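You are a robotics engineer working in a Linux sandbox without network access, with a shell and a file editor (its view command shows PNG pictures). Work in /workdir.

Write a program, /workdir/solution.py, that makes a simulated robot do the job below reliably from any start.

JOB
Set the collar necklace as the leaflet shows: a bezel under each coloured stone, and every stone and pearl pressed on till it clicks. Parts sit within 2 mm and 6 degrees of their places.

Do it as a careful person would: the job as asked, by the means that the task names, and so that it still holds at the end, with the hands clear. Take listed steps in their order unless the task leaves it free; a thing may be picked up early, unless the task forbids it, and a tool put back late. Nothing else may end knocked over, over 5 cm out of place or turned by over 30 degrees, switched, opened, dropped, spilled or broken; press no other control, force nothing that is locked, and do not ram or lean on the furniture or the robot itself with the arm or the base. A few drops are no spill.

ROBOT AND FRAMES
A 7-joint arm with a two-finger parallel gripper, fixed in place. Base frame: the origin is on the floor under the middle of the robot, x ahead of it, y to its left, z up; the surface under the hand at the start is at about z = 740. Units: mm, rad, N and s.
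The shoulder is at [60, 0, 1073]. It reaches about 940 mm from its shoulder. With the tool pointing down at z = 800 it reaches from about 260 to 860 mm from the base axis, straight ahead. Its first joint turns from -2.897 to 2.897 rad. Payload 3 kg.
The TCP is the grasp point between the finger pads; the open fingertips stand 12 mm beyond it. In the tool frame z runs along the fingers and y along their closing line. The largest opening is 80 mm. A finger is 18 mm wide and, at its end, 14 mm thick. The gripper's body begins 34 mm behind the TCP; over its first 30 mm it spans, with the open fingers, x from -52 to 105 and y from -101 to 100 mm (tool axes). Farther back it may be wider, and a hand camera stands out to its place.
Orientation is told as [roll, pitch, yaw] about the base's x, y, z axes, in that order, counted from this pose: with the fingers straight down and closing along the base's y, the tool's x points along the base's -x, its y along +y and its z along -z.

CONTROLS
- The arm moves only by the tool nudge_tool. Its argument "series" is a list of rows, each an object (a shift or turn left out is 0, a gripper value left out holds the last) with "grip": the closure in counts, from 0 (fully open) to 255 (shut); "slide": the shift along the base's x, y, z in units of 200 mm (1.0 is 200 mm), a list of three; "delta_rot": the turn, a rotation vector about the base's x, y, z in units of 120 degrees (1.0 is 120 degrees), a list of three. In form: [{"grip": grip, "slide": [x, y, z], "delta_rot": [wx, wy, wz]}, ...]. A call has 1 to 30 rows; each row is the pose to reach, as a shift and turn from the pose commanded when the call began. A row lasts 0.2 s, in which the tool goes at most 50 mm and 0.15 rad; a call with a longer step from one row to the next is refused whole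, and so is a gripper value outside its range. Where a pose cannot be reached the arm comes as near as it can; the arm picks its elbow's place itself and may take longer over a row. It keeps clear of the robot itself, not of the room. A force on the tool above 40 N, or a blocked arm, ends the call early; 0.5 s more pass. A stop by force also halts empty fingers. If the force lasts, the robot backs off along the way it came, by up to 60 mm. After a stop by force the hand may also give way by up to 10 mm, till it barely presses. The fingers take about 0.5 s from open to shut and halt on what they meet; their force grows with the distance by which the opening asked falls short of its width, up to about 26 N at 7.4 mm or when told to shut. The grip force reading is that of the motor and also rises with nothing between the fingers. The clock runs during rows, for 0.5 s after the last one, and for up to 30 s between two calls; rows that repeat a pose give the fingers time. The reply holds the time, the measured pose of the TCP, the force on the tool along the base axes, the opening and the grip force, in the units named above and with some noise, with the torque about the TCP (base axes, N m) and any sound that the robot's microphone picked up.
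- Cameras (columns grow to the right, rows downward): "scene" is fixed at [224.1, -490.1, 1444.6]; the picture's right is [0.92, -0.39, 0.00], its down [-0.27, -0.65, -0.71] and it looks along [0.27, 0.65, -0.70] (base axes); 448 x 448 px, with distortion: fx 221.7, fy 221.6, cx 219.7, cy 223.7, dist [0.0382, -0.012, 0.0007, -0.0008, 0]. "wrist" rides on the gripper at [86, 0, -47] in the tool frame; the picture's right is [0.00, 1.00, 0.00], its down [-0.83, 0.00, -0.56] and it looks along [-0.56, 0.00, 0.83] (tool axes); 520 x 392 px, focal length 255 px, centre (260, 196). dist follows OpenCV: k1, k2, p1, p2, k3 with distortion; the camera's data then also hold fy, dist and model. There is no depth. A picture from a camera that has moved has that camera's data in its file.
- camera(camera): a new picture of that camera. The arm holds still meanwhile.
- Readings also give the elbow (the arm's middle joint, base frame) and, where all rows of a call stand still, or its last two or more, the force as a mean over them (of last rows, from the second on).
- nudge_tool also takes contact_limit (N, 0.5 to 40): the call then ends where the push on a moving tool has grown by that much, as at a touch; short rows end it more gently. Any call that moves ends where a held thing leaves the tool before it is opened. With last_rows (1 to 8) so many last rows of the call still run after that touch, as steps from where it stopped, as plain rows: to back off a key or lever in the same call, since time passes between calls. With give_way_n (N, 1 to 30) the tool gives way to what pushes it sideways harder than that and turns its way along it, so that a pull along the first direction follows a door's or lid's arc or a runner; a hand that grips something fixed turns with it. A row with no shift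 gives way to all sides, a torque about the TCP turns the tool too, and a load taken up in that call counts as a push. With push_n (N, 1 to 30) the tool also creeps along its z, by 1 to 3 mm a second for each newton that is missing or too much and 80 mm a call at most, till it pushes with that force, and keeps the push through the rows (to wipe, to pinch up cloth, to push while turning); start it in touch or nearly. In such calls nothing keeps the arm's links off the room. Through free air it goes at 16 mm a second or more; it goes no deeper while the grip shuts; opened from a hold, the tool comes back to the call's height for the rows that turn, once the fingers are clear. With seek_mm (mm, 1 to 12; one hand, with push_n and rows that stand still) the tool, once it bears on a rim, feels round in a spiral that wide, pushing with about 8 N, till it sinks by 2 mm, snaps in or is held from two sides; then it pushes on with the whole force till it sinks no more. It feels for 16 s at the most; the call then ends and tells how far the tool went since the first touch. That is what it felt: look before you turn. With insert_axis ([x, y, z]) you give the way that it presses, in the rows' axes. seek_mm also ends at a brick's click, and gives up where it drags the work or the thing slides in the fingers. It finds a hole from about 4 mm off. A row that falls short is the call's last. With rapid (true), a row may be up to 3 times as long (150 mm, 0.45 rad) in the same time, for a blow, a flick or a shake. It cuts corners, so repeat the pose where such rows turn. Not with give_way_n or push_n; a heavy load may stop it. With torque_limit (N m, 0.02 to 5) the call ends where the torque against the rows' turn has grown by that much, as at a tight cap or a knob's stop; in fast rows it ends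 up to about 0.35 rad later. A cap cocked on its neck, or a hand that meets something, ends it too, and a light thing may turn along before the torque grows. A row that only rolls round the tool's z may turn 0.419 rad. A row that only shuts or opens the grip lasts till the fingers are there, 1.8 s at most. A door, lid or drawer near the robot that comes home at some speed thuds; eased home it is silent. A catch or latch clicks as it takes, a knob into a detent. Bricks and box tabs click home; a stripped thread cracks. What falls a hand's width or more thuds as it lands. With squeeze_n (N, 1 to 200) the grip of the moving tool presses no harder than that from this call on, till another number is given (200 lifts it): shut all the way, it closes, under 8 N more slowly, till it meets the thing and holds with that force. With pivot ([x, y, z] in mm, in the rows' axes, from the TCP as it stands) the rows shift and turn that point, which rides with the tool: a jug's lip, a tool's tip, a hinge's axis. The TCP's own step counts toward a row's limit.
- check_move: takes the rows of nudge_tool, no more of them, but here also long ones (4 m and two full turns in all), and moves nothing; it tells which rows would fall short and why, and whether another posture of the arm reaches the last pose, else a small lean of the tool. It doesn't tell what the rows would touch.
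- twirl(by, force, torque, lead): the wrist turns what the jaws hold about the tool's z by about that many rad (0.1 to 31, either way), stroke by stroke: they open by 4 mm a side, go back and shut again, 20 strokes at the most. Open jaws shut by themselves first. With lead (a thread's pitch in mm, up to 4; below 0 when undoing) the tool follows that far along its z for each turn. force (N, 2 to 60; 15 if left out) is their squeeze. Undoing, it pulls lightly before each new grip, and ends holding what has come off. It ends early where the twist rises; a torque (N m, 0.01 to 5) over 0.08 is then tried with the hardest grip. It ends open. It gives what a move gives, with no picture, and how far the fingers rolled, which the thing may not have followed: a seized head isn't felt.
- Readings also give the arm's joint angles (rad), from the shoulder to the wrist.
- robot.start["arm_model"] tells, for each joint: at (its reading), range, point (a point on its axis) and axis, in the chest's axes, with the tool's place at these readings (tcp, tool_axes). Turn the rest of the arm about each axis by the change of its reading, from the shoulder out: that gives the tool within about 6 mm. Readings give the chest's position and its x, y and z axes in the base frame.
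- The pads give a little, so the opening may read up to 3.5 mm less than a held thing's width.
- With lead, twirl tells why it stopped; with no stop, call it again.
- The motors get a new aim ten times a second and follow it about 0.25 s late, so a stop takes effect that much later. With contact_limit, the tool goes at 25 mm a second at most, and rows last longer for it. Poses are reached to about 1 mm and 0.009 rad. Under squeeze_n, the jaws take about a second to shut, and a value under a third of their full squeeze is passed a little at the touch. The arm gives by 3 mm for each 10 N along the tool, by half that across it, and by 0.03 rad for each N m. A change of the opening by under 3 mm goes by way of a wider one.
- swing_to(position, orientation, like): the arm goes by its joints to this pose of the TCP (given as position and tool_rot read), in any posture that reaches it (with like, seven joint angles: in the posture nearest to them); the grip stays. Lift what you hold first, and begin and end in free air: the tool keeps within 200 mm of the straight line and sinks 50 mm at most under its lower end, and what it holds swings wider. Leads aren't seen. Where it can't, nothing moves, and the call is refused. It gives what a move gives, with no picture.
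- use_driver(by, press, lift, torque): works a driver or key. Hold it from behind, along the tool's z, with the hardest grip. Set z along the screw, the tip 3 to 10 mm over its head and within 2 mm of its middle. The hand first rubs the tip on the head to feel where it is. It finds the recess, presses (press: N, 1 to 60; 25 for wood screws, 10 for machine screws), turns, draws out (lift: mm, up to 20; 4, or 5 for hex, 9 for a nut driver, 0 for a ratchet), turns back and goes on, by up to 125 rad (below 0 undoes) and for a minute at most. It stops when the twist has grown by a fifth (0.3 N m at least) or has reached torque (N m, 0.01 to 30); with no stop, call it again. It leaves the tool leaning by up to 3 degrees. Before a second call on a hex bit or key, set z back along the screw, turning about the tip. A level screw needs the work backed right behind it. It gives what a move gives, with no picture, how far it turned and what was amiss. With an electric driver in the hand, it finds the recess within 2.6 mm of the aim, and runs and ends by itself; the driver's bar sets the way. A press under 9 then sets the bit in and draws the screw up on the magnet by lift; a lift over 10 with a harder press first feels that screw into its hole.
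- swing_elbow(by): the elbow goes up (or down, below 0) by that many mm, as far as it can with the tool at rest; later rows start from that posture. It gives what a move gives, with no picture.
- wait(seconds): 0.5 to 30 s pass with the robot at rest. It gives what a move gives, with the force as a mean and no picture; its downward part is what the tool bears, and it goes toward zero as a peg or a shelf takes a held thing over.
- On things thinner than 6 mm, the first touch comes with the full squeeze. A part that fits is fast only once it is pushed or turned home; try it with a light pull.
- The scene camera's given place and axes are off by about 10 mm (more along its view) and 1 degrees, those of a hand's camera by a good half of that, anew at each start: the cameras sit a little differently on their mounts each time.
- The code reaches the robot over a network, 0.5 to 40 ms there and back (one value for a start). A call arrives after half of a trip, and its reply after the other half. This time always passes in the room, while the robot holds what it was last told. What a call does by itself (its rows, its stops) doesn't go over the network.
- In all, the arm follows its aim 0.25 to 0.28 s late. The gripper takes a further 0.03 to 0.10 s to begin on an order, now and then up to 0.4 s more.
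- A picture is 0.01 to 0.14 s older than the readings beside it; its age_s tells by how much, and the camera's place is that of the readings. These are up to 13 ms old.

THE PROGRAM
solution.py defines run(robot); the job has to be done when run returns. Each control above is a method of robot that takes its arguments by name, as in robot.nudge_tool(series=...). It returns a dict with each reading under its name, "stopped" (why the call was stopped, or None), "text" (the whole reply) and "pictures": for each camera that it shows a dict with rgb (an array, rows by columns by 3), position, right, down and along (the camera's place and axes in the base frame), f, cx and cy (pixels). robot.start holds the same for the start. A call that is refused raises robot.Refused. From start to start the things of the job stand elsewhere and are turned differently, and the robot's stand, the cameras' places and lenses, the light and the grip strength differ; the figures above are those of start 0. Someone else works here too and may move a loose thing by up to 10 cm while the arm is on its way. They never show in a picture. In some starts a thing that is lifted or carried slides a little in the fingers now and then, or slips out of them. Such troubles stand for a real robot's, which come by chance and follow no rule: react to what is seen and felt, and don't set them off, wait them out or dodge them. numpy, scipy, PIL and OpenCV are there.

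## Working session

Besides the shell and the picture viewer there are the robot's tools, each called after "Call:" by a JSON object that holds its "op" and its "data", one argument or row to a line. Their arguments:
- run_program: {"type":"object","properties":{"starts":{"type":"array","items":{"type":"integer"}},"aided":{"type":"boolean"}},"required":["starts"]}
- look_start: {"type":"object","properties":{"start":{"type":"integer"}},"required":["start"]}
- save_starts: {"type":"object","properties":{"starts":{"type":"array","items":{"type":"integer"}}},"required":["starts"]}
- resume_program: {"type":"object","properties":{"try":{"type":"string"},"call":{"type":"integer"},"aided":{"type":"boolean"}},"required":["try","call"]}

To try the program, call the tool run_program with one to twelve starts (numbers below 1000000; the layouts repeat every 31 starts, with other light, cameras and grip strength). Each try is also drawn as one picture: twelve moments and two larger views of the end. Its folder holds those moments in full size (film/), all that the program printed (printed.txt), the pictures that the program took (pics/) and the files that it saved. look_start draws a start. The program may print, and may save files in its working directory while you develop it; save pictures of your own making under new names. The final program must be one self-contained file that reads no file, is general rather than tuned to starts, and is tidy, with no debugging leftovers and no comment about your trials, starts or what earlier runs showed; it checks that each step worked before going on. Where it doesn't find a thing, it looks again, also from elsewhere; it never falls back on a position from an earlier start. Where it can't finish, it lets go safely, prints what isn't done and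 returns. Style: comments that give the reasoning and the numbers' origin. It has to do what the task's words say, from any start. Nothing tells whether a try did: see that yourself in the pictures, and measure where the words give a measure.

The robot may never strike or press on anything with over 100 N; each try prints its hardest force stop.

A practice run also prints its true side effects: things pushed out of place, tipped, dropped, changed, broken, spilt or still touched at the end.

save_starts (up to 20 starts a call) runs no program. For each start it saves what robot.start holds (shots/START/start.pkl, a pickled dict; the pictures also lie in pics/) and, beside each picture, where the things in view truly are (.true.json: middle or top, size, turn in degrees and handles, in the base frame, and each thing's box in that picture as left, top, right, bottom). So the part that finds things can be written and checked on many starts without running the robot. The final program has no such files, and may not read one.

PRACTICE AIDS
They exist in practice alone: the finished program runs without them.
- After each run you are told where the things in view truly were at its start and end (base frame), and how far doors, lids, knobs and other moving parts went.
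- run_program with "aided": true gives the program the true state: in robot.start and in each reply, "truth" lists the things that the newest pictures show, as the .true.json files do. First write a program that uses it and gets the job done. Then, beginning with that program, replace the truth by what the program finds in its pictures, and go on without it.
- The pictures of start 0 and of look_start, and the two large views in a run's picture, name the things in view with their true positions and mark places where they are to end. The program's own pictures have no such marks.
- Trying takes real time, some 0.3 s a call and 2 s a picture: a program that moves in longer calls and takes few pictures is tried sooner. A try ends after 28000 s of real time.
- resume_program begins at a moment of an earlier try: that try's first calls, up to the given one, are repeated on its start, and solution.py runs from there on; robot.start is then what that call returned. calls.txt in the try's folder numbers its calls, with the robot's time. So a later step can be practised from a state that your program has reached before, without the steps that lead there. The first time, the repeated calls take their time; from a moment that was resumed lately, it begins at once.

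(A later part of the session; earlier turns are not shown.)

Call:
{"op": "run_program", "data": {
  "starts": [0,1,2,4,5,6,7,8,9,12,14,15],
  "aided": true
}}

```text
start 0: the program ran to its end; ended at 54 s after 64 calls; force stops 0; side effects: none; picture: runs/009_start0/film.png
truly, at the start (base frame, mm): bezel middle [637.0, 100.0, 744.0], turned 79.0 degrees; bezel middle [571.0, 175.0, 750.0], turned 33.0 degrees; large bezel middle [474.0, 173.0, 750.0], turned 26.0 degrees; bezel middle [642.0, 290.0, 748.0], turned 47.0 degrees; bezel middle [127.0, 471.0, 744.0], turned 114.0 degrees; bezel middle [543.0, 113.0, 750.0], turned 51.0 degrees; snap stone middle [302.0, 619.0, 755.0], turned -64.0 degrees; large snap stone middle [385.0, 177.0, 749.0], turned 15.0 degrees; snap stone middle [690.0, 142.0, 749.0], turned 110.0 degrees; snap stone middle [330.0, 256.0, 749.0], turned -107.0 degrees; snap pearl middle [487.0, 279.0, 748.0], turned -26.0 degrees; collar necklace middle [381.0, 401.0, 769.0], turned -45.0 degrees; setting block middle [382.0, 403.0, 756.0], turned -45.0 degrees; leaflet middle [513.0, 656.0, 873.0], turned -55.0 degrees; bead board middle [184.0, 594.0, 743.0], turned -45.0 degrees; bead board middle [573.0, 205.0, 743.0], turned -45.0 degrees
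truly, at the end (base frame, mm): bezel middle [637.0, 100.0, 744.0], turned 79.0 degrees; bezel middle [571.0, 175.0, 750.0], turned 33.0 degrees; bezel middle [176.0, 783.0, 744.0], turned 81.0 degrees; large bezel middle [474.0, 173.0, 750.0], turned 26.0 degrees; bezel middle [543.0, 113.0, 750.0], turned 51.0 degrees; large snap stone middle [385.0, 177.0, 749.0], turned 15.0 degrees; snap stone middle [107.0, 753.0, 749.0], turned -36.0 degrees; snap stone middle [330.0, 256.0, 749.0], turned -107.0 degrees; bead board middle [184.0, 594.0, 743.0], turned -45.0 degrees; washing basket middle [-81.0, 1036.0, 770.0], turned -45.0 degrees; white carton left bottom flap middle [265.0, 527.0, 543.0], turned to 0.0 degrees (shut 90.0, open 0.0); leaflet middle [513.0, 656.0, 873.0], turned -55.0 degrees; white carton front bottom flap middle [287.0, 499.0, 537.0], turned to 0.0 degrees (shut 90.0, open 0.0); setting block middle [382.0, 403.0, 756.0], turned -45.0 degrees
truly, parts that move: white carton back bottom flap turns from 90 (shut) to 0 (open) degrees: 0 at the start, 0 to 0 on the way, 0 at the end; white carton front bottom flap turns from 90 (shut) to 0 (open) degrees: 0 at the start, 0 to 0 on the way, 0 at the end; white carton left bottom flap turns from 90 (shut) to 0 (open) degrees: 0 at the start, 0 to 0 on the way, 0 at the end
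cand 0.84 [404. 438. 740.] 0.8 [404. 422. 740.] studs 0.237 [400. 419. 761.] 45.0
[11, 11, 0, 1, 11, 11, 11] [-1.  -1.9 14.5] [405.91 427.54 739.67] 45.62 0.21
leaflet [511. 657. 740.] 36.1 0.17 [142. 102.   0.] [([513.0, 656.0, 873.0], 35.0)]
board [-36.  274.5   0. ] 0.0 0.31
board [ -42.5 -277.     0. ] 0.0 0.25
18 parts
wall 150.3985984325409

start 1: the program ran to its end; ended at 67 s after 68 calls; force stops 0; side effects: none; picture: runs/009_start1/film.png
truly, at the start (base frame, mm): bezel middle [604.0, -60.0, 749.0], turned 79.0 degrees; bezel middle [383.0, 398.0, 747.0], turned 133.0 degrees; large bezel middle [603.0, -322.0, 744.0], turned 88.0 degrees; bezel middle [365.0, -178.0, 744.0], turned 39.0 degrees; bezel middle [572.0, 291.0, 750.0], turned 9.0 degrees; bezel middle [641.0, -239.0, 744.0], turned 96.0 degrees; snap stone middle [652.0, 388.0, 749.0], turned -172.0 degrees; snap stone middle [605.0, 558.0, 749.0], turned 100.0 degrees; snap stone middle [593.0, 391.0, 755.0], turned -73.0 degrees; large snap stone middle [368.0, -252.0, 749.0], turned 58.0 degrees; snap stone middle [480.0, -187.0, 755.0], turned -175.0 degrees; snap stone middle [657.0, 534.0, 749.0], turned -96.0 degrees; snap stone middle [539.0, -185.0, 755.0], turned -70.0 degrees; snap pearl middle [553.0, -67.0, 753.0], turned -108.0 degrees; snap pearl middle [383.0, 329.0, 747.0], turned -46.0 degrees; snap pearl middle [420.0, 545.0, 747.0], turned 48.0 degrees
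truly, at the end (base frame, mm): bezel middle [604.0, -60.0, 749.0], turned 79.0 degrees; large bezel middle [603.0, -322.0, 744.0], turned 88.0 degrees; bezel middle [365.0, -178.0, 744.0], turned 39.0 degrees; bezel middle [572.0, 291.0, 750.0], turned 9.0 degrees; bezel middle [641.0, -239.0, 744.0], turned 96.0 degrees; snap stone middle [652.0, 388.0, 749.0], turned -172.0 degrees; snap stone middle [605.0, 558.0, 749.0], turned 100.0 degrees; snap stone middle [593.0, 391.0, 755.0], turned -73.0 degrees; large snap stone middle [368.0, -252.0, 749.0], turned 58.0 degrees; snap stone middle [480.0, -187.0, 755.0], turned -175.0 degrees; snap stone middle [657.0, 534.0, 749.0], turned -96.0 degrees; snap stone middle [539.0, -185.0, 755.0], turned -70.0 degrees; snap pearl middle [420.0, 545.0, 747.0], turned 48.0 degrees; snap pearl middle [388.0, 445.0, 747.0], turned 93.0 degrees; bead board middle [500.0, 390.0, 743.0], turned -90.0 degrees; washing basket middle [625.0, 890.0, 770.0], turned -90.0 degrees
cand 0.89 [532. 110. 740.] 0.68 [532. 110. 740.] studs 0.181 [533. 109. 733.] 0.0
[7, 11, 7, 11, 11, 11, 11] [ 3.   6.1 -7.7] [539.64 115.42 740.85] 0.28 0.21
leaflet [755.  39. 741.] 4.3 0.21 [117. -84.   0.] []
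board [-39.  274.5   0. ] -0.2 0.33
board [ -40.5 -275.5    0. ] -0.5 0.26
18 parts
wall 175.15536499023438

start 2: the program ran to its end; ended at 65 s after 68 calls; force stops 0; side effects: none; picture: runs/009_start2/film.png
truly, at the start (base frame, mm): bezel middle [436.0, 229.0, 744.0], turned -134.0 degrees; bezel middle [496.0, 153.0, 744.0], turned 48.0 degrees; bezel middle [277.0, 800.0, 744.0], turned 60.0 degrees; large bezel middle [586.0, 155.0, 750.0], turned -23.0 degrees; bezel middle [604.0, 85.0, 747.0], turned 22.0 degrees; bezel middle [145.0, 523.0, 744.0], turned 19.0 degrees; bezel middle [843.0, 244.0, 744.0], turned -23.0 degrees; snap stone middle [221.0, 630.0, 755.0], turned -79.0 degrees; snap stone middle [337.0, 585.0, 752.0], turned 95.0 degrees; snap stone middle [317.0, 758.0, 749.0], turned -108.0 degrees; large snap stone middle [795.0, 131.0, 749.0], turned 159.0 degrees; snap stone middle [684.0, 173.0, 755.0], turned 25.0 degrees; snap stone middle [261.0, 697.0, 755.0], turned -176.0 degrees; snap stone middle [634.0, 422.0, 749.0], turned -21.0 degrees; snap pearl middle [635.0, 259.0, 753.0], turned -55.0 degrees; snap pearl middle [114.0, 612.0, 753.0], turned -151.0 degrees
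truly, at the end (base frame, mm): bezel middle [436.0, 229.0, 744.0], turned -134.0 degrees; bezel middle [540.0, 124.0, 744.0], turned 51.0 degrees; bezel middle [277.0, 800.0, 744.0], turned 60.0 degrees; large bezel middle [586.0, 155.0, 750.0], turned -23.0 degrees; bezel middle [604.0, 85.0, 747.0], turned 22.0 degrees; bezel middle [145.0, 523.0, 744.0], turned 19.0 degrees; bezel middle [843.0, 244.0, 744.0], turned -23.0 degrees; snap stone middle [221.0, 630.0, 755.0], turned -79.0 degrees; snap stone middle [337.0, 585.0, 752.0], turned 95.0 degrees; snap stone middle [317.0, 758.0, 749.0], turned -108.0 degrees; large snap stone middle [795.0, 131.0, 749.0], turned 159.0 degrees; snap stone middle [684.0, 173.0, 755.0], turned 25.0 degrees; snap stone middle [261.0, 697.0, 755.0], turned -176.0 degrees; snap stone middle [634.0, 422.0, 749.0], turned -21.0 degrees; snap pearl middle [114.0, 612.0, 753.0], turned -151.0 degrees; snap pearl middle [46.0, 669.0, 747.0], turned -46.0 degrees
cand 0.82 [428. 470. 740.] 0.77 [436. 462. 740.] studs 0.244 [440. 462. 733.] 45.0
[11, 11, 8, 11, 11, 11, 11] [ 0.8  1.8 -7.8] [441.4  463.09 739.82] 45.33 0.28
leaflet [620. 642. 740.] 40.3 0.17 [156.   8.   0.] []
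board [-24.5 275.    0. ] -0.2 0.39
board [ -41. -275.    0.] -0.2 0.31
17 parts
wall 181.64845848083496

start 4: the program ran to its end; ended at 69 s after 72 calls; force stops 0; side effects: none; picture: runs/009_start4/film.png
truly, at the start (base frame, mm): bezel middle [631.0, -298.0, 744.0], turned 106.0 degrees; bezel middle [650.0, -56.0, 749.0], turned -85.0 degrees; bezel middle [714.0, 397.0, 744.0], turned 151.0 degrees; large bezel middle [450.0, -319.0, 744.0], turned 105.0 degrees; bezel middle [682.0, -244.0, 744.0], turned 22.0 degrees; bezel middle [601.0, 485.0, 750.0], turned 11.0 degrees; bezel middle [487.0, -87.0, 750.0], turned -15.0 degrees; snap stone middle [438.0, 298.0, 752.0], turned -40.0 degrees; snap stone middle [456.0, 556.0, 749.0], turned 143.0 degrees; snap stone middle [719.0, 464.0, 749.0], turned 131.0 degrees; large snap stone middle [694.0, -101.0, 749.0], turned 3.0 degrees; snap stone middle [497.0, 321.0, 755.0], turned -101.0 degrees; snap stone middle [699.0, -312.0, 749.0], turned -10.0 degrees; snap pearl middle [610.0, -184.0, 753.0], turned 115.0 degrees; snap pearl middle [434.0, 519.0, 747.0], turned 168.0 degrees; snap pearl middle [694.0, 521.0, 747.0], turned 91.0 degrees
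truly, at the end (base frame, mm): bezel middle [714.0, 397.0, 744.0], turned 151.0 degrees; bezel middle [601.0, 485.0, 750.0], turned 11.0 degrees; snap stone middle [438.0, 298.0, 752.0], turned -40.0 degrees; snap stone middle [456.0, 556.0, 749.0], turned 143.0 degrees; snap stone middle [719.0, 464.0, 749.0], turned 131.0 degrees; snap stone middle [497.0, 321.0, 755.0], turned -101.0 degrees; snap pearl middle [434.0, 519.0, 747.0], turned 168.0 degrees; snap pearl middle [694.0, 521.0, 747.0], turned 91.0 degrees; snap pearl middle [423.0, 485.0, 747.0], turned 117.0 degrees; bead board middle [550.0, 390.0, 743.0], turned -90.0 degrees; washing basket middle [675.0, 890.0, 770.0], turned -90.0 degrees; club t-shirt middle [791.0, 889.0, 780.0]; club t-shirt middle [568.0, 896.0, 769.0]; setting block middle [555.0, 115.0, 756.0], turned -90.0 degrees; collar necklace middle [553.0, 115.0, 769.0], turned -90.0 degrees
cand 0.91 [596. 110. 740.] 0.71 [588. 110. 740.] studs 0.172 [587. 113. 740.] 0.0
[5, 11, 8, 11, 11, 11, 10] [-2.3  2.2  0.7] [589.23 115.26 740.28] 0.3 0.24
leaflet [840.  83. 740.] 0.8 0.17 [153. -34.   0.] [([838.0, 82.0, 873.0], 0.0)]
board [-38.5 275.5   0. ] 0.0 0.32
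board [ -41.5 -275.5    0. ] -0.2 0.27
18 parts
wall 180.92242288589478

start 5: the program ran to its end; ended at 63 s after 76 calls; force stops 0; side effects: none; picture: runs/009_start5/film.png
truly, at the start (base frame, mm): bezel middle [636.0, 214.0, 750.0], turned 72.0 degrees; bezel middle [797.0, 278.0, 748.0], turned -56.0 degrees; bezel middle [96.0, 710.0, 744.0], turned -142.0 degrees; large bezel middle [719.0, 173.0, 750.0], turned -168.0 degrees; bezel middle [746.0, 81.0, 744.0], turned -52.0 degrees; bezel middle [168.0, 578.0, 744.0], turned 111.0 degrees; bezel middle [805.0, 346.0, 744.0], turned -113.0 degrees; snap stone middle [404.0, 736.0, 749.0], turned 51.0 degrees; snap stone middle [232.0, 803.0, 749.0], turned -94.0 degrees; snap stone middle [413.0, 669.0, 749.0], turned 166.0 degrees; large snap stone middle [525.0, 227.0, 751.0], turned -70.0 degrees; snap stone middle [682.0, 235.0, 755.0], turned -136.0 degrees; snap stone middle [381.0, 639.0, 755.0], turned -1.0 degrees; snap stone middle [882.0, 253.0, 749.0], turned -121.0 degrees; snap pearl middle [597.0, 144.0, 747.0], turned 130.0 degrees; snap pearl middle [129.0, 682.0, 747.0], turned 130.0 degrees
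truly, at the end (base frame, mm): bezel middle [636.0, 214.0, 750.0], turned 72.0 degrees; bezel middle [797.0, 278.0, 748.0], turned -56.0 degrees; large bezel middle [719.0, 173.0, 750.0], turned -168.0 degrees; bezel middle [746.0, 81.0, 744.0], turned -52.0 degrees; bezel middle [168.0, 578.0, 744.0], turned 111.0 degrees; bezel middle [805.0, 346.0, 744.0], turned -113.0 degrees; snap stone middle [404.0, 736.0, 749.0], turned 51.0 degrees; snap stone middle [232.0, 803.0, 749.0], turned -94.0 degrees; snap stone middle [413.0, 669.0, 749.0], turned 166.0 degrees; large snap stone middle [525.0, 227.0, 751.0], turned -70.0 degrees; snap stone middle [381.0, 639.0, 755.0], turned -1.0 degrees; bead board middle [294.0, 624.0, 743.0], turned -46.0 degrees; washing basket middle [25.0, 1071.0, 770.0], turned -45.0 degrees; club t-shirt middle [-55.0, 1000.0, 769.0]; club t-shirt middle [108.0, 1153.0, 780.0]
cand 0.88 [500. 470. 740.] 0.85 [516. 462. 740.] studs 0.218 [513. 461. 747.] 45.0
[11, 11, 11, 11, 11, 11, 11] [-0.5  0.3 -1.9] [512.67 463.25 741.01] 45.35 0.2
leaflet [700. 602. 741.] 46.8 0.18 [132. -38.   0.] []
board [-39.  269.5   0. ] -1.2 0.33
board [ -41. -275.    0.] -0.2 0.31
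18 parts
wall 176.77959847450256

start 6: the program ran to its end; ended at 56 s after 68 calls; force stops 0; side effects: none; picture: runs/009_start6/film.png
truly, at the start (base frame, mm): bezel middle [405.0, 319.0, 748.0], turned 168.0 degrees; bezel middle [471.0, 215.0, 744.0], turned 113.0 degrees; bezel middle [92.0, 829.0, 744.0], turned 124.0 degrees; large bezel middle [600.0, 357.0, 750.0], turned 151.0 degrees; bezel middle [557.0, 293.0, 750.0], turned 31.0 degrees; bezel middle [129.0, 661.0, 750.0], turned -166.0 degrees; bezel middle [497.0, 363.0, 750.0], turned 108.0 degrees; snap stone middle [294.0, 787.0, 749.0], turned -155.0 degrees; snap stone middle [157.0, 776.0, 755.0], turned -83.0 degrees; snap stone middle [267.0, 678.0, 755.0], turned 116.0 degrees; large snap stone middle [630.0, 249.0, 753.0], turned -21.0 degrees; snap stone middle [552.0, 453.0, 755.0], turned 169.0 degrees; snap stone middle [220.0, 847.0, 749.0], turned 52.0 degrees; snap stone middle [523.0, 326.0, 755.0], turned 106.0 degrees; snap pearl middle [534.0, 181.0, 747.0], turned -50.0 degrees; snap pearl middle [6.0, 698.0, 753.0], turned -28.0 degrees
truly, at the end (base frame, mm): bezel middle [405.0, 319.0, 748.0], turned 168.0 degrees; bezel middle [471.0, 215.0, 744.0], turned 113.0 degrees; bezel middle [92.0, 829.0, 744.0], turned 124.0 degrees; large bezel middle [600.0, 357.0, 750.0], turned 151.0 degrees; bezel middle [557.0, 293.0, 750.0], turned 31.0 degrees; bezel middle [129.0, 661.0, 750.0], turned -166.0 degrees; bezel middle [497.0, 363.0, 750.0], turned 108.0 degrees; snap stone middle [294.0, 787.0, 749.0], turned -155.0 degrees; snap stone middle [157.0, 776.0, 755.0], turned -83.0 degrees; snap stone middle [267.0, 678.0, 755.0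], turned 116.0 degrees; large snap stone middle [630.0, 249.0, 753.0], turned -21.0 degrees; snap stone middle [220.0, 847.0, 749.0], turned 52.0 degrees; snap stone middle [523.0, 326.0, 755.0], turned 106.0 degrees; snap pearl middle [6.0, 698.0, 753.0], turned -28.0 degrees; bead board middle [148.0, 700.0, 743.0], turned -45.0 degrees; collar necklace middle [345.0, 507.0, 769.0], turned -45.0 degrees
cand 0.9 [372. 534. 740.] 0.72 [372. 534. 740.] studs 0.196 [371. 531. 754.] 45.0
[10, 11, 7, 11, 11, 11, 11] [ 1.  -1.2 11.8] [371.41 533.28 740.42] 45.05 0.22
leaflet [610. 657. 740.] 40.0 0.17 [159. -73.   0.] []
board [-40.  275.5   0. ] 0.0 0.42
board [ -18.5 -274.     0. ] 1.0 0.32
18 parts
wall 172.7985143661499

start 7: the program ran to its end; ended at 63 s after 76 calls; force stops 0; side effects: none; picture: runs/009_start7/film.png
truly, at the start (base frame, mm): bezel middle [441.0, 98.0, 744.0], turned -77.0 degrees; bezel middle [655.0, 211.0, 750.0], turned -66.0 degrees; bezel middle [124.0, 562.0, 750.0], turned -134.0 degrees; large bezel middle [594.0, 73.0, 747.0], turned -35.0 degrees; bezel middle [321.0, 188.0, 744.0], turned 120.0 degrees; bezel middle [114.0, 445.0, 748.0], turned -55.0 degrees; bezel middle [528.0, 267.0, 750.0], turned -105.0 degrees; snap stone middle [170.0, 752.0, 749.0], turned 126.0 degrees; snap stone middle [-4.0, 526.0, 749.0], turned -57.0 degrees; snap stone middle [-17.0, 604.0, 749.0], turned -10.0 degrees; large snap stone middle [600.0, 174.0, 755.0], turned 120.0 degrees; snap stone middle [586.0, 333.0, 749.0], turned -1.0 degrees; snap stone middle [10.0, 642.0, 749.0], turned -107.0 degrees; snap stone middle [424.0, 213.0, 755.0], turned 133.0 degrees; snap pearl middle [179.0, 663.0, 753.0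], turned 166.0 degrees; snap pearl middle [206.0, 491.0, 753.0], turned -131.0 degrees
truly, at the end (base frame, mm): bezel middle [441.0, 98.0, 744.0], turned -77.0 degrees; bezel middle [655.0, 211.0, 750.0], turned -66.0 degrees; bezel middle [124.0, 562.0, 750.0], turned -134.0 degrees; large bezel middle [594.0, 73.0, 747.0], turned -35.0 degrees; bezel middle [321.0, 188.0, 744.0], turned 120.0 degrees; bezel middle [114.0, 445.0, 748.0], turned -55.0 degrees; bezel middle [528.0, 267.0, 750.0], turned -105.0 degrees; snap stone middle [170.0, 752.0, 749.0], turned 126.0 degrees; snap stone middle [-4.0, 526.0, 749.0], turned -57.0 degrees; snap stone middle [-17.0, 604.0, 749.0], turned -10.0 degrees; large snap stone middle [600.0, 174.0, 755.0], turned 120.0 degrees; snap stone middle [586.0, 333.0, 749.0], turned -1.0 degrees; snap stone middle [10.0, 642.0, 749.0], turned -107.0 degrees; snap stone middle [424.0, 213.0, 755.0], turned 133.0 degrees; snap pearl middle [179.0, 663.0, 753.0], turned 166.0 degrees; bead board middle [158.0, 560.0, 743.0], turned -48.0 degrees
cand 0.8 [380. 390. 740.] 0.81 [372. 390. 740.] studs 0.214 [375. 394. 740.] 45.0
[11, 11, 11, 11, 11, 11, 11] [-5.  -4.4 -1.9] [371.45 391.64 740.35] 45.17 0.17
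leaflet [478. 620. 740.] 42.7 0.16 [139.  90.   0.] []
board [-30.5 270.    0. ] -3.0 0.43
board [ -23. -270.    0.] -2.2 0.38
18 parts
wall 182.88635444641113

start 8: the program ran to its end; ended at 61 s after 64 calls; force stops 0; side effects: none; picture: runs/009_start8/film.png
truly, at the start (base frame, mm): bezel middle [638.0, -59.0, 750.0], turned -55.0 degrees; bezel middle [721.0, -64.0, 750.0], turned 113.0 degrees; bezel middle [711.0, 378.0, 748.0], turned 162.0 degrees; large bezel middle [709.0, -267.0, 747.0], turned 77.0 degrees; bezel middle [682.0, -320.0, 744.0], turned 173.0 degrees; bezel middle [775.0, 422.0, 744.0], turned -46.0 degrees; bezel middle [532.0, -204.0, 750.0], turned 163.0 degrees; snap stone middle [467.0, 391.0, 749.0], turned -81.0 degrees; snap stone middle [687.0, 492.0, 755.0], turned -21.0 degrees; snap stone middle [547.0, 449.0, 755.0], turned -113.0 degrees; large snap stone middle [558.0, -319.0, 749.0], turned 63.0 degrees; snap stone middle [649.0, -128.0, 755.0], turned 93.0 degrees; snap stone middle [727.0, 540.0, 749.0], turned -164.0 degrees; snap stone middle [481.0, -125.0, 749.0], turned -96.0 degrees; snap pearl middle [478.0, -75.0, 747.0], turned 36.0 degrees; snap pearl middle [567.0, 332.0, 753.0], turned -32.0 degrees
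truly, at the end (base frame, mm): bezel middle [638.0, -59.0, 750.0], turned -55.0 degrees; bezel middle [721.0, -64.0, 750.0], turned 113.0 degrees; large bezel middle [709.0, -267.0, 747.0], turned 77.0 degrees; bezel middle [682.0, -320.0, 744.0], turned 173.0 degrees; bezel middle [532.0, -204.0, 750.0], turned 163.0 degrees; snap stone middle [467.0, 391.0, 749.0], turned -81.0 degrees; snap stone middle [687.0, 492.0, 755.0], turned -21.0 degrees; snap stone middle [547.0, 449.0, 755.0], turned -113.0 degrees; large snap stone middle [558.0, -319.0, 749.0], turned 63.0 degrees; snap stone middle [649.0, -128.0, 755.0], turned 93.0 degrees; snap stone middle [727.0, 540.0, 749.0], turned -164.0 degrees; snap stone middle [481.0, -125.0, 749.0], turned -96.0 degrees; snap pearl middle [567.0, 332.0, 753.0], turned -32.0 degrees; snap pearl middle [485.0, 545.0, 747.0], turned 98.0 degrees; snap pearl middle [610.0, 450.0, 753.0], turned 170.0 degrees; bead board middle [600.0, 390.0, 743.0], turned -90.0 degrees
cand 0.91 [660.  94. 740.] 0.77 [636. 110. 740.] studs 0.233 [635. 111. 747.] 0.0
[11, 11, 8, 11, 11, 11, 11] [1.  0.2 9. ] [639.65 115.14 740.58] 0.08 0.27
leaflet [890.  19. 741.] 11.1 0.17 [ 154. -115.    0.] []
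board [-40. 276.   0.] 0.0 0.29
board [ -16.  -263.5    0. ] -1.0 0.31
17 parts
wall 173.78139567375183

start 9: the program ran to its end; ended at 58 s after 60 calls; force stops 0; side effects: none; picture: runs/009_start9/film.png
truly, at the start (base frame, mm): bezel middle [695.0, 203.0, 750.0], turned 54.0 degrees; bezel middle [508.0, 262.0, 750.0], turned -111.0 degrees; bezel middle [196.0, 454.0, 749.0], turned -139.0 degrees; large bezel middle [713.0, 278.0, 744.0], turned -28.0 degrees; bezel middle [546.0, 221.0, 750.0], turned -55.0 degrees; bezel middle [271.0, 724.0, 744.0], turned -94.0 degrees; bezel middle [786.0, 236.0, 744.0], turned 171.0 degrees; snap stone middle [222.0, 694.0, 755.0], turned -56.0 degrees; snap stone middle [174.0, 407.0, 749.0], turned 139.0 degrees; snap stone middle [86.0, 721.0, 749.0], turned -32.0 degrees; large snap stone middle [589.0, 76.0, 755.0], turned -60.0 degrees; snap stone middle [569.0, 286.0, 755.0], turned 34.0 degrees; snap stone middle [108.0, 531.0, 755.0], turned -26.0 degrees; snap stone middle [608.0, 329.0, 752.0], turned -130.0 degrees; snap pearl middle [484.0, 149.0, 753.0], turned -35.0 degrees; snap pearl middle [134.0, 629.0, 753.0], turned 120.0 degrees
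truly, at the end (base frame, mm): bezel middle [695.0, 203.0, 750.0], turned 54.0 degrees; bezel middle [508.0, 262.0, 750.0], turned -111.0 degrees; bezel middle [196.0, 454.0, 749.0], turned -139.0 degrees; large bezel middle [713.0, 278.0, 744.0], turned -28.0 degrees; bezel middle [546.0, 221.0, 750.0], turned -55.0 degrees; bezel middle [271.0, 724.0, 744.0], turned -94.0 degrees; bezel middle [786.0, 236.0, 744.0], turned 171.0 degrees; snap stone middle [222.0, 694.0, 755.0], turned -56.0 degrees; snap stone middle [174.0, 407.0, 749.0], turned 139.0 degrees; snap stone middle [86.0, 721.0, 749.0], turned -32.0 degrees; large snap stone middle [589.0, 76.0, 755.0], turned -60.0 degrees; snap stone middle [569.0, 286.0, 755.0], turned 34.0 degrees; snap stone middle [108.0, 531.0, 755.0], turned -26.0 degrees; snap stone middle [608.0, 329.0, 752.0], turned -130.0 degrees; snap pearl middle [484.0, 149.0, 753.0], turned -35.0 degrees; snap pearl middle [134.0, 629.0, 753.0], turned 120.0 degrees
cand 0.86 [396. 422. 740.] 0.75 [404. 414. 740.] studs 0.236 [404. 415. 747.] 45.0
[11, 11, 0, 0, 11, 1, 11] [4.7 2.3 4.7] [407.13 426.96 737.92] 45.34 0.19
leaflet [638. 564. 738.] 45.8 0.18 [162. -68.   0.] []
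board [-37. 275.   0.] 0.0 0.33
board [ -41.  -275.5    0. ] 0.0 0.27
16 parts
wall 164.50794744491577

start 12: the program ran to its end; ended at 72 s after 80 calls; force stops 0; side effects: none; picture: runs/009_start12/film.png
truly, at the start (base frame, mm): bezel middle [641.0, 387.0, 744.0], turned -126.0 degrees; bezel middle [748.0, 312.0, 744.0], turned -28.0 degrees; bezel middle [299.0, 749.0, 744.0], turned -75.0 degrees; large bezel middle [472.0, 211.0, 747.0], turned 128.0 degrees; bezel middle [693.0, 259.0, 750.0], turned 72.0 degrees; bezel middle [83.0, 648.0, 748.0], turned -170.0 degrees; bezel middle [759.0, 205.0, 744.0], turned 127.0 degrees; snap stone middle [137.0, 666.0, 755.0], turned 138.0 degrees; snap stone middle [197.0, 726.0, 755.0], turned 129.0 degrees; snap stone middle [182.0, 627.0, 755.0], turned -175.0 degrees; large snap stone middle [665.0, 198.0, 755.0], turned -2.0 degrees; snap stone middle [376.0, 276.0, 749.0], turned -60.0 degrees; snap stone middle [83.0, 573.0, 749.0], turned -100.0 degrees; snap stone middle [724.0, 79.0, 749.0], turned 156.0 degrees; snap pearl middle [597.0, 355.0, 753.0], turned 117.0 degrees; snap pearl middle [352.0, 716.0, 747.0], turned 100.0 degrees
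truly, at the end (base frame, mm): bezel middle [299.0, 749.0, 744.0], turned -75.0 degrees; large bezel middle [472.0, 211.0, 747.0], turned 128.0 degrees; bezel middle [83.0, 648.0, 748.0], turned -170.0 degrees; snap stone middle [137.0, 666.0, 755.0], turned 138.0 degrees; snap stone middle [197.0, 726.0, 755.0], turned 129.0 degrees; snap stone middle [182.0, 627.0, 755.0], turned -175.0 degrees; large snap stone middle [665.0, 198.0, 755.0], turned -2.0 degrees; snap stone middle [376.0, 276.0, 749.0], turned -60.0 degrees; snap stone middle [83.0, 573.0, 749.0], turned -100.0 degrees; snap pearl middle [352.0, 716.0, 747.0], turned 100.0 degrees; snap pearl middle [146.0, 540.0, 747.0], turned -83.0 degrees; bead board middle [219.0, 629.0, 743.0], turned -45.0 degrees; collar necklace middle [416.0, 436.0, 769.0], turned -45.0 degrees; setting block middle [417.0, 438.0, 756.0], turned -45.0 degrees; club t-shirt middle [-126.0, 1000.0, 769.0]; washing basket middle [-46.0, 1071.0, 770.0], turned -45.0 degrees
cand 0.91 [460. 470. 740.] 0.8 [436. 454. 740.] studs 0.209 [437. 457. 733.] 45.0
[9, 11, 8, 11, 11, 11, 11] [-0.2  3.4 -7.8] [441.85 462.2  740.68] 45.08 0.24
leaflet [641. 602. 741.] 38.6 0.19 [142. -31.   0.] [([640.0, 601.0, 873.0], 39.0)]
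board [-39. 276.   0.] 0.0 0.34
board [ -37.  -231.5    0. ] -0.2 0.2
18 parts
wall 211.958411693573

start 14: the program ran to its end; ended at 64 s after 72 calls; force stops 0; side effects: none; picture: runs/009_start14/film.png
truly, at the start (base frame, mm): bezel middle [638.0, 127.0, 748.0], turned 83.0 degrees; bezel middle [678.0, 424.0, 744.0], turned 180.0 degrees; bezel middle [282.0, 792.0, 750.0], turned 33.0 degrees; large bezel middle [653.0, 245.0, 750.0], turned 27.0 degrees; bezel middle [716.0, 326.0, 750.0], turned 162.0 degrees; bezel middle [72.0, 687.0, 744.0], turned 23.0 degrees; bezel middle [569.0, 209.0, 750.0], turned -41.0 degrees; snap stone middle [161.0, 771.0, 749.0], turned 8.0 degrees; snap stone middle [226.0, 481.0, 749.0], turned -101.0 degrees; snap stone middle [547.0, 571.0, 749.0], turned -128.0 degrees; large snap stone middle [783.0, 202.0, 749.0], turned -146.0 degrees; snap stone middle [790.0, 290.0, 751.0], turned -64.0 degrees; snap stone middle [357.0, 698.0, 755.0], turned 54.0 degrees; snap stone middle [449.0, 279.0, 749.0], turned 80.0 degrees; snap pearl middle [733.0, 163.0, 747.0], turned -21.0 degrees; collar necklace middle [451.0, 472.0, 769.0], turned -45.0 degrees
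truly, at the end (base frame, mm): bezel middle [638.0, 127.0, 748.0], turned 83.0 degrees; bezel middle [678.0, 424.0, 744.0], turned 180.0 degrees; bezel middle [282.0, 792.0, 750.0], turned 33.0 degrees; large bezel middle [653.0, 245.0, 750.0], turned 27.0 degrees; bezel middle [716.0, 326.0, 750.0], turned 162.0 degrees; bezel middle [72.0, 687.0, 744.0], turned 23.0 degrees; bezel middle [569.0, 209.0, 750.0], turned -41.0 degrees; snap stone middle [161.0, 771.0, 749.0], turned 8.0 degrees; snap stone middle [226.0, 481.0, 749.0], turned -101.0 degrees; snap stone middle [547.0, 571.0, 749.0], turned -128.0 degrees; large snap stone middle [783.0, 202.0, 749.0], turned -146.0 degrees; snap stone middle [790.0, 290.0, 751.0], turned -64.0 degrees; snap stone middle [357.0, 698.0, 755.0], turned 54.0 degrees; snap pearl middle [173.0, 673.0, 753.0], turned -130.0 degrees; bead board middle [270.0, 667.0, 743.0], turned -47.0 degrees; club t-shirt middle [-90.0, 1035.0, 769.0]
cand 0.81 [476. 494. 740.] 0.85 [476. 502. 740.] studs 0.161 [473. 498. 747.] 45.0
[4, 11, 9, 11, 11, 11, 11] [-1.7 -1.2 -0.2] [477.23 497.7  740.27] 45.06 0.23
leaflet [683. 645. 740.] 52.1 0.17 [153. -53.   0.] [([682.0, 644.0, 873.0], 52.0)]
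board [-27.  266.5   0. ] -2.2 0.34
board [ -40.5 -275.     0. ] -0.2 0.24
18 parts
wall 187.9390892982483

start 15: the program ran to its end; ended at 71 s after 76 calls; force stops 0; side effects: none; picture: runs/009_start15/film.png
truly, at the start (base frame, mm): bezel middle [817.0, 346.0, 744.0], turned 73.0 degrees; bezel middle [691.0, 420.0, 744.0], turned -135.0 degrees; bezel middle [104.0, 626.0, 744.0], turned 62.0 degrees; large bezel middle [725.0, 347.0, 749.0], turned 57.0 degrees; bezel middle [757.0, 159.0, 744.0], turned 8.0 degrees; bezel middle [76.0, 692.0, 744.0], turned 48.0 degrees; bezel middle [618.0, 403.0, 748.0], turned -87.0 degrees; snap stone middle [266.0, 519.0, 752.0], turned -17.0 degrees; snap stone middle [278.0, 764.0, 755.0], turned 35.0 degrees; snap stone middle [337.0, 653.0, 755.0], turned 83.0 degrees; large snap stone middle [704.0, 223.0, 755.0], turned -78.0 degrees; snap stone middle [688.0, 308.0, 755.0], turned 71.0 degrees; snap stone middle [347.0, 780.0, 749.0], turned 65.0 degrees; snap stone middle [485.0, 233.0, 749.0], turned 168.0 degrees; snap pearl middle [525.0, 325.0, 747.0], turned 58.0 degrees; bead board middle [643.0, 276.0, 743.0], turned -45.0 degrees
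truly, at the end (base frame, mm): bezel middle [104.0, 626.0, 744.0], turned 62.0 degrees; large bezel middle [725.0, 347.0, 749.0], turned 57.0 degrees; bezel middle [76.0, 692.0, 744.0], turned 48.0 degrees; snap stone middle [266.0, 519.0, 752.0], turned -17.0 degrees; snap stone middle [278.0, 764.0, 755.0], turned 35.0 degrees; snap stone middle [337.0, 653.0, 755.0], turned 83.0 degrees; large snap stone middle [704.0, 223.0, 755.0], turned -78.0 degrees; snap stone middle [347.0, 780.0, 749.0], turned 65.0 degrees; bead board middle [255.0, 665.0, 743.0], turned -45.0 degrees; collar necklace middle [451.0, 472.0, 769.0], turned -45.0 degrees; setting block middle [453.0, 474.0, 756.0], turned -45.0 degrees
cand 0.84 [476. 526. 740.] 0.85 [484. 502. 740.] studs 0.17 [483. 502. 740.] 45.0
[9, 11, 8, 11, 11, 11, 11] [-2.4 -5.  -7.8] [476.49 498.24 740.79] 45.58 0.29
leaflet [665. 674. 741.] 37.1 0.16 [161.   3.   0.] [([666.0, 673.0, 873.0], 37.0)]
board [-36.5 275.    0. ] -0.2 0.3
board [ -42.5 -276.     0. ] 0.0 0.28
18 parts
wall 195.81544589996338
```

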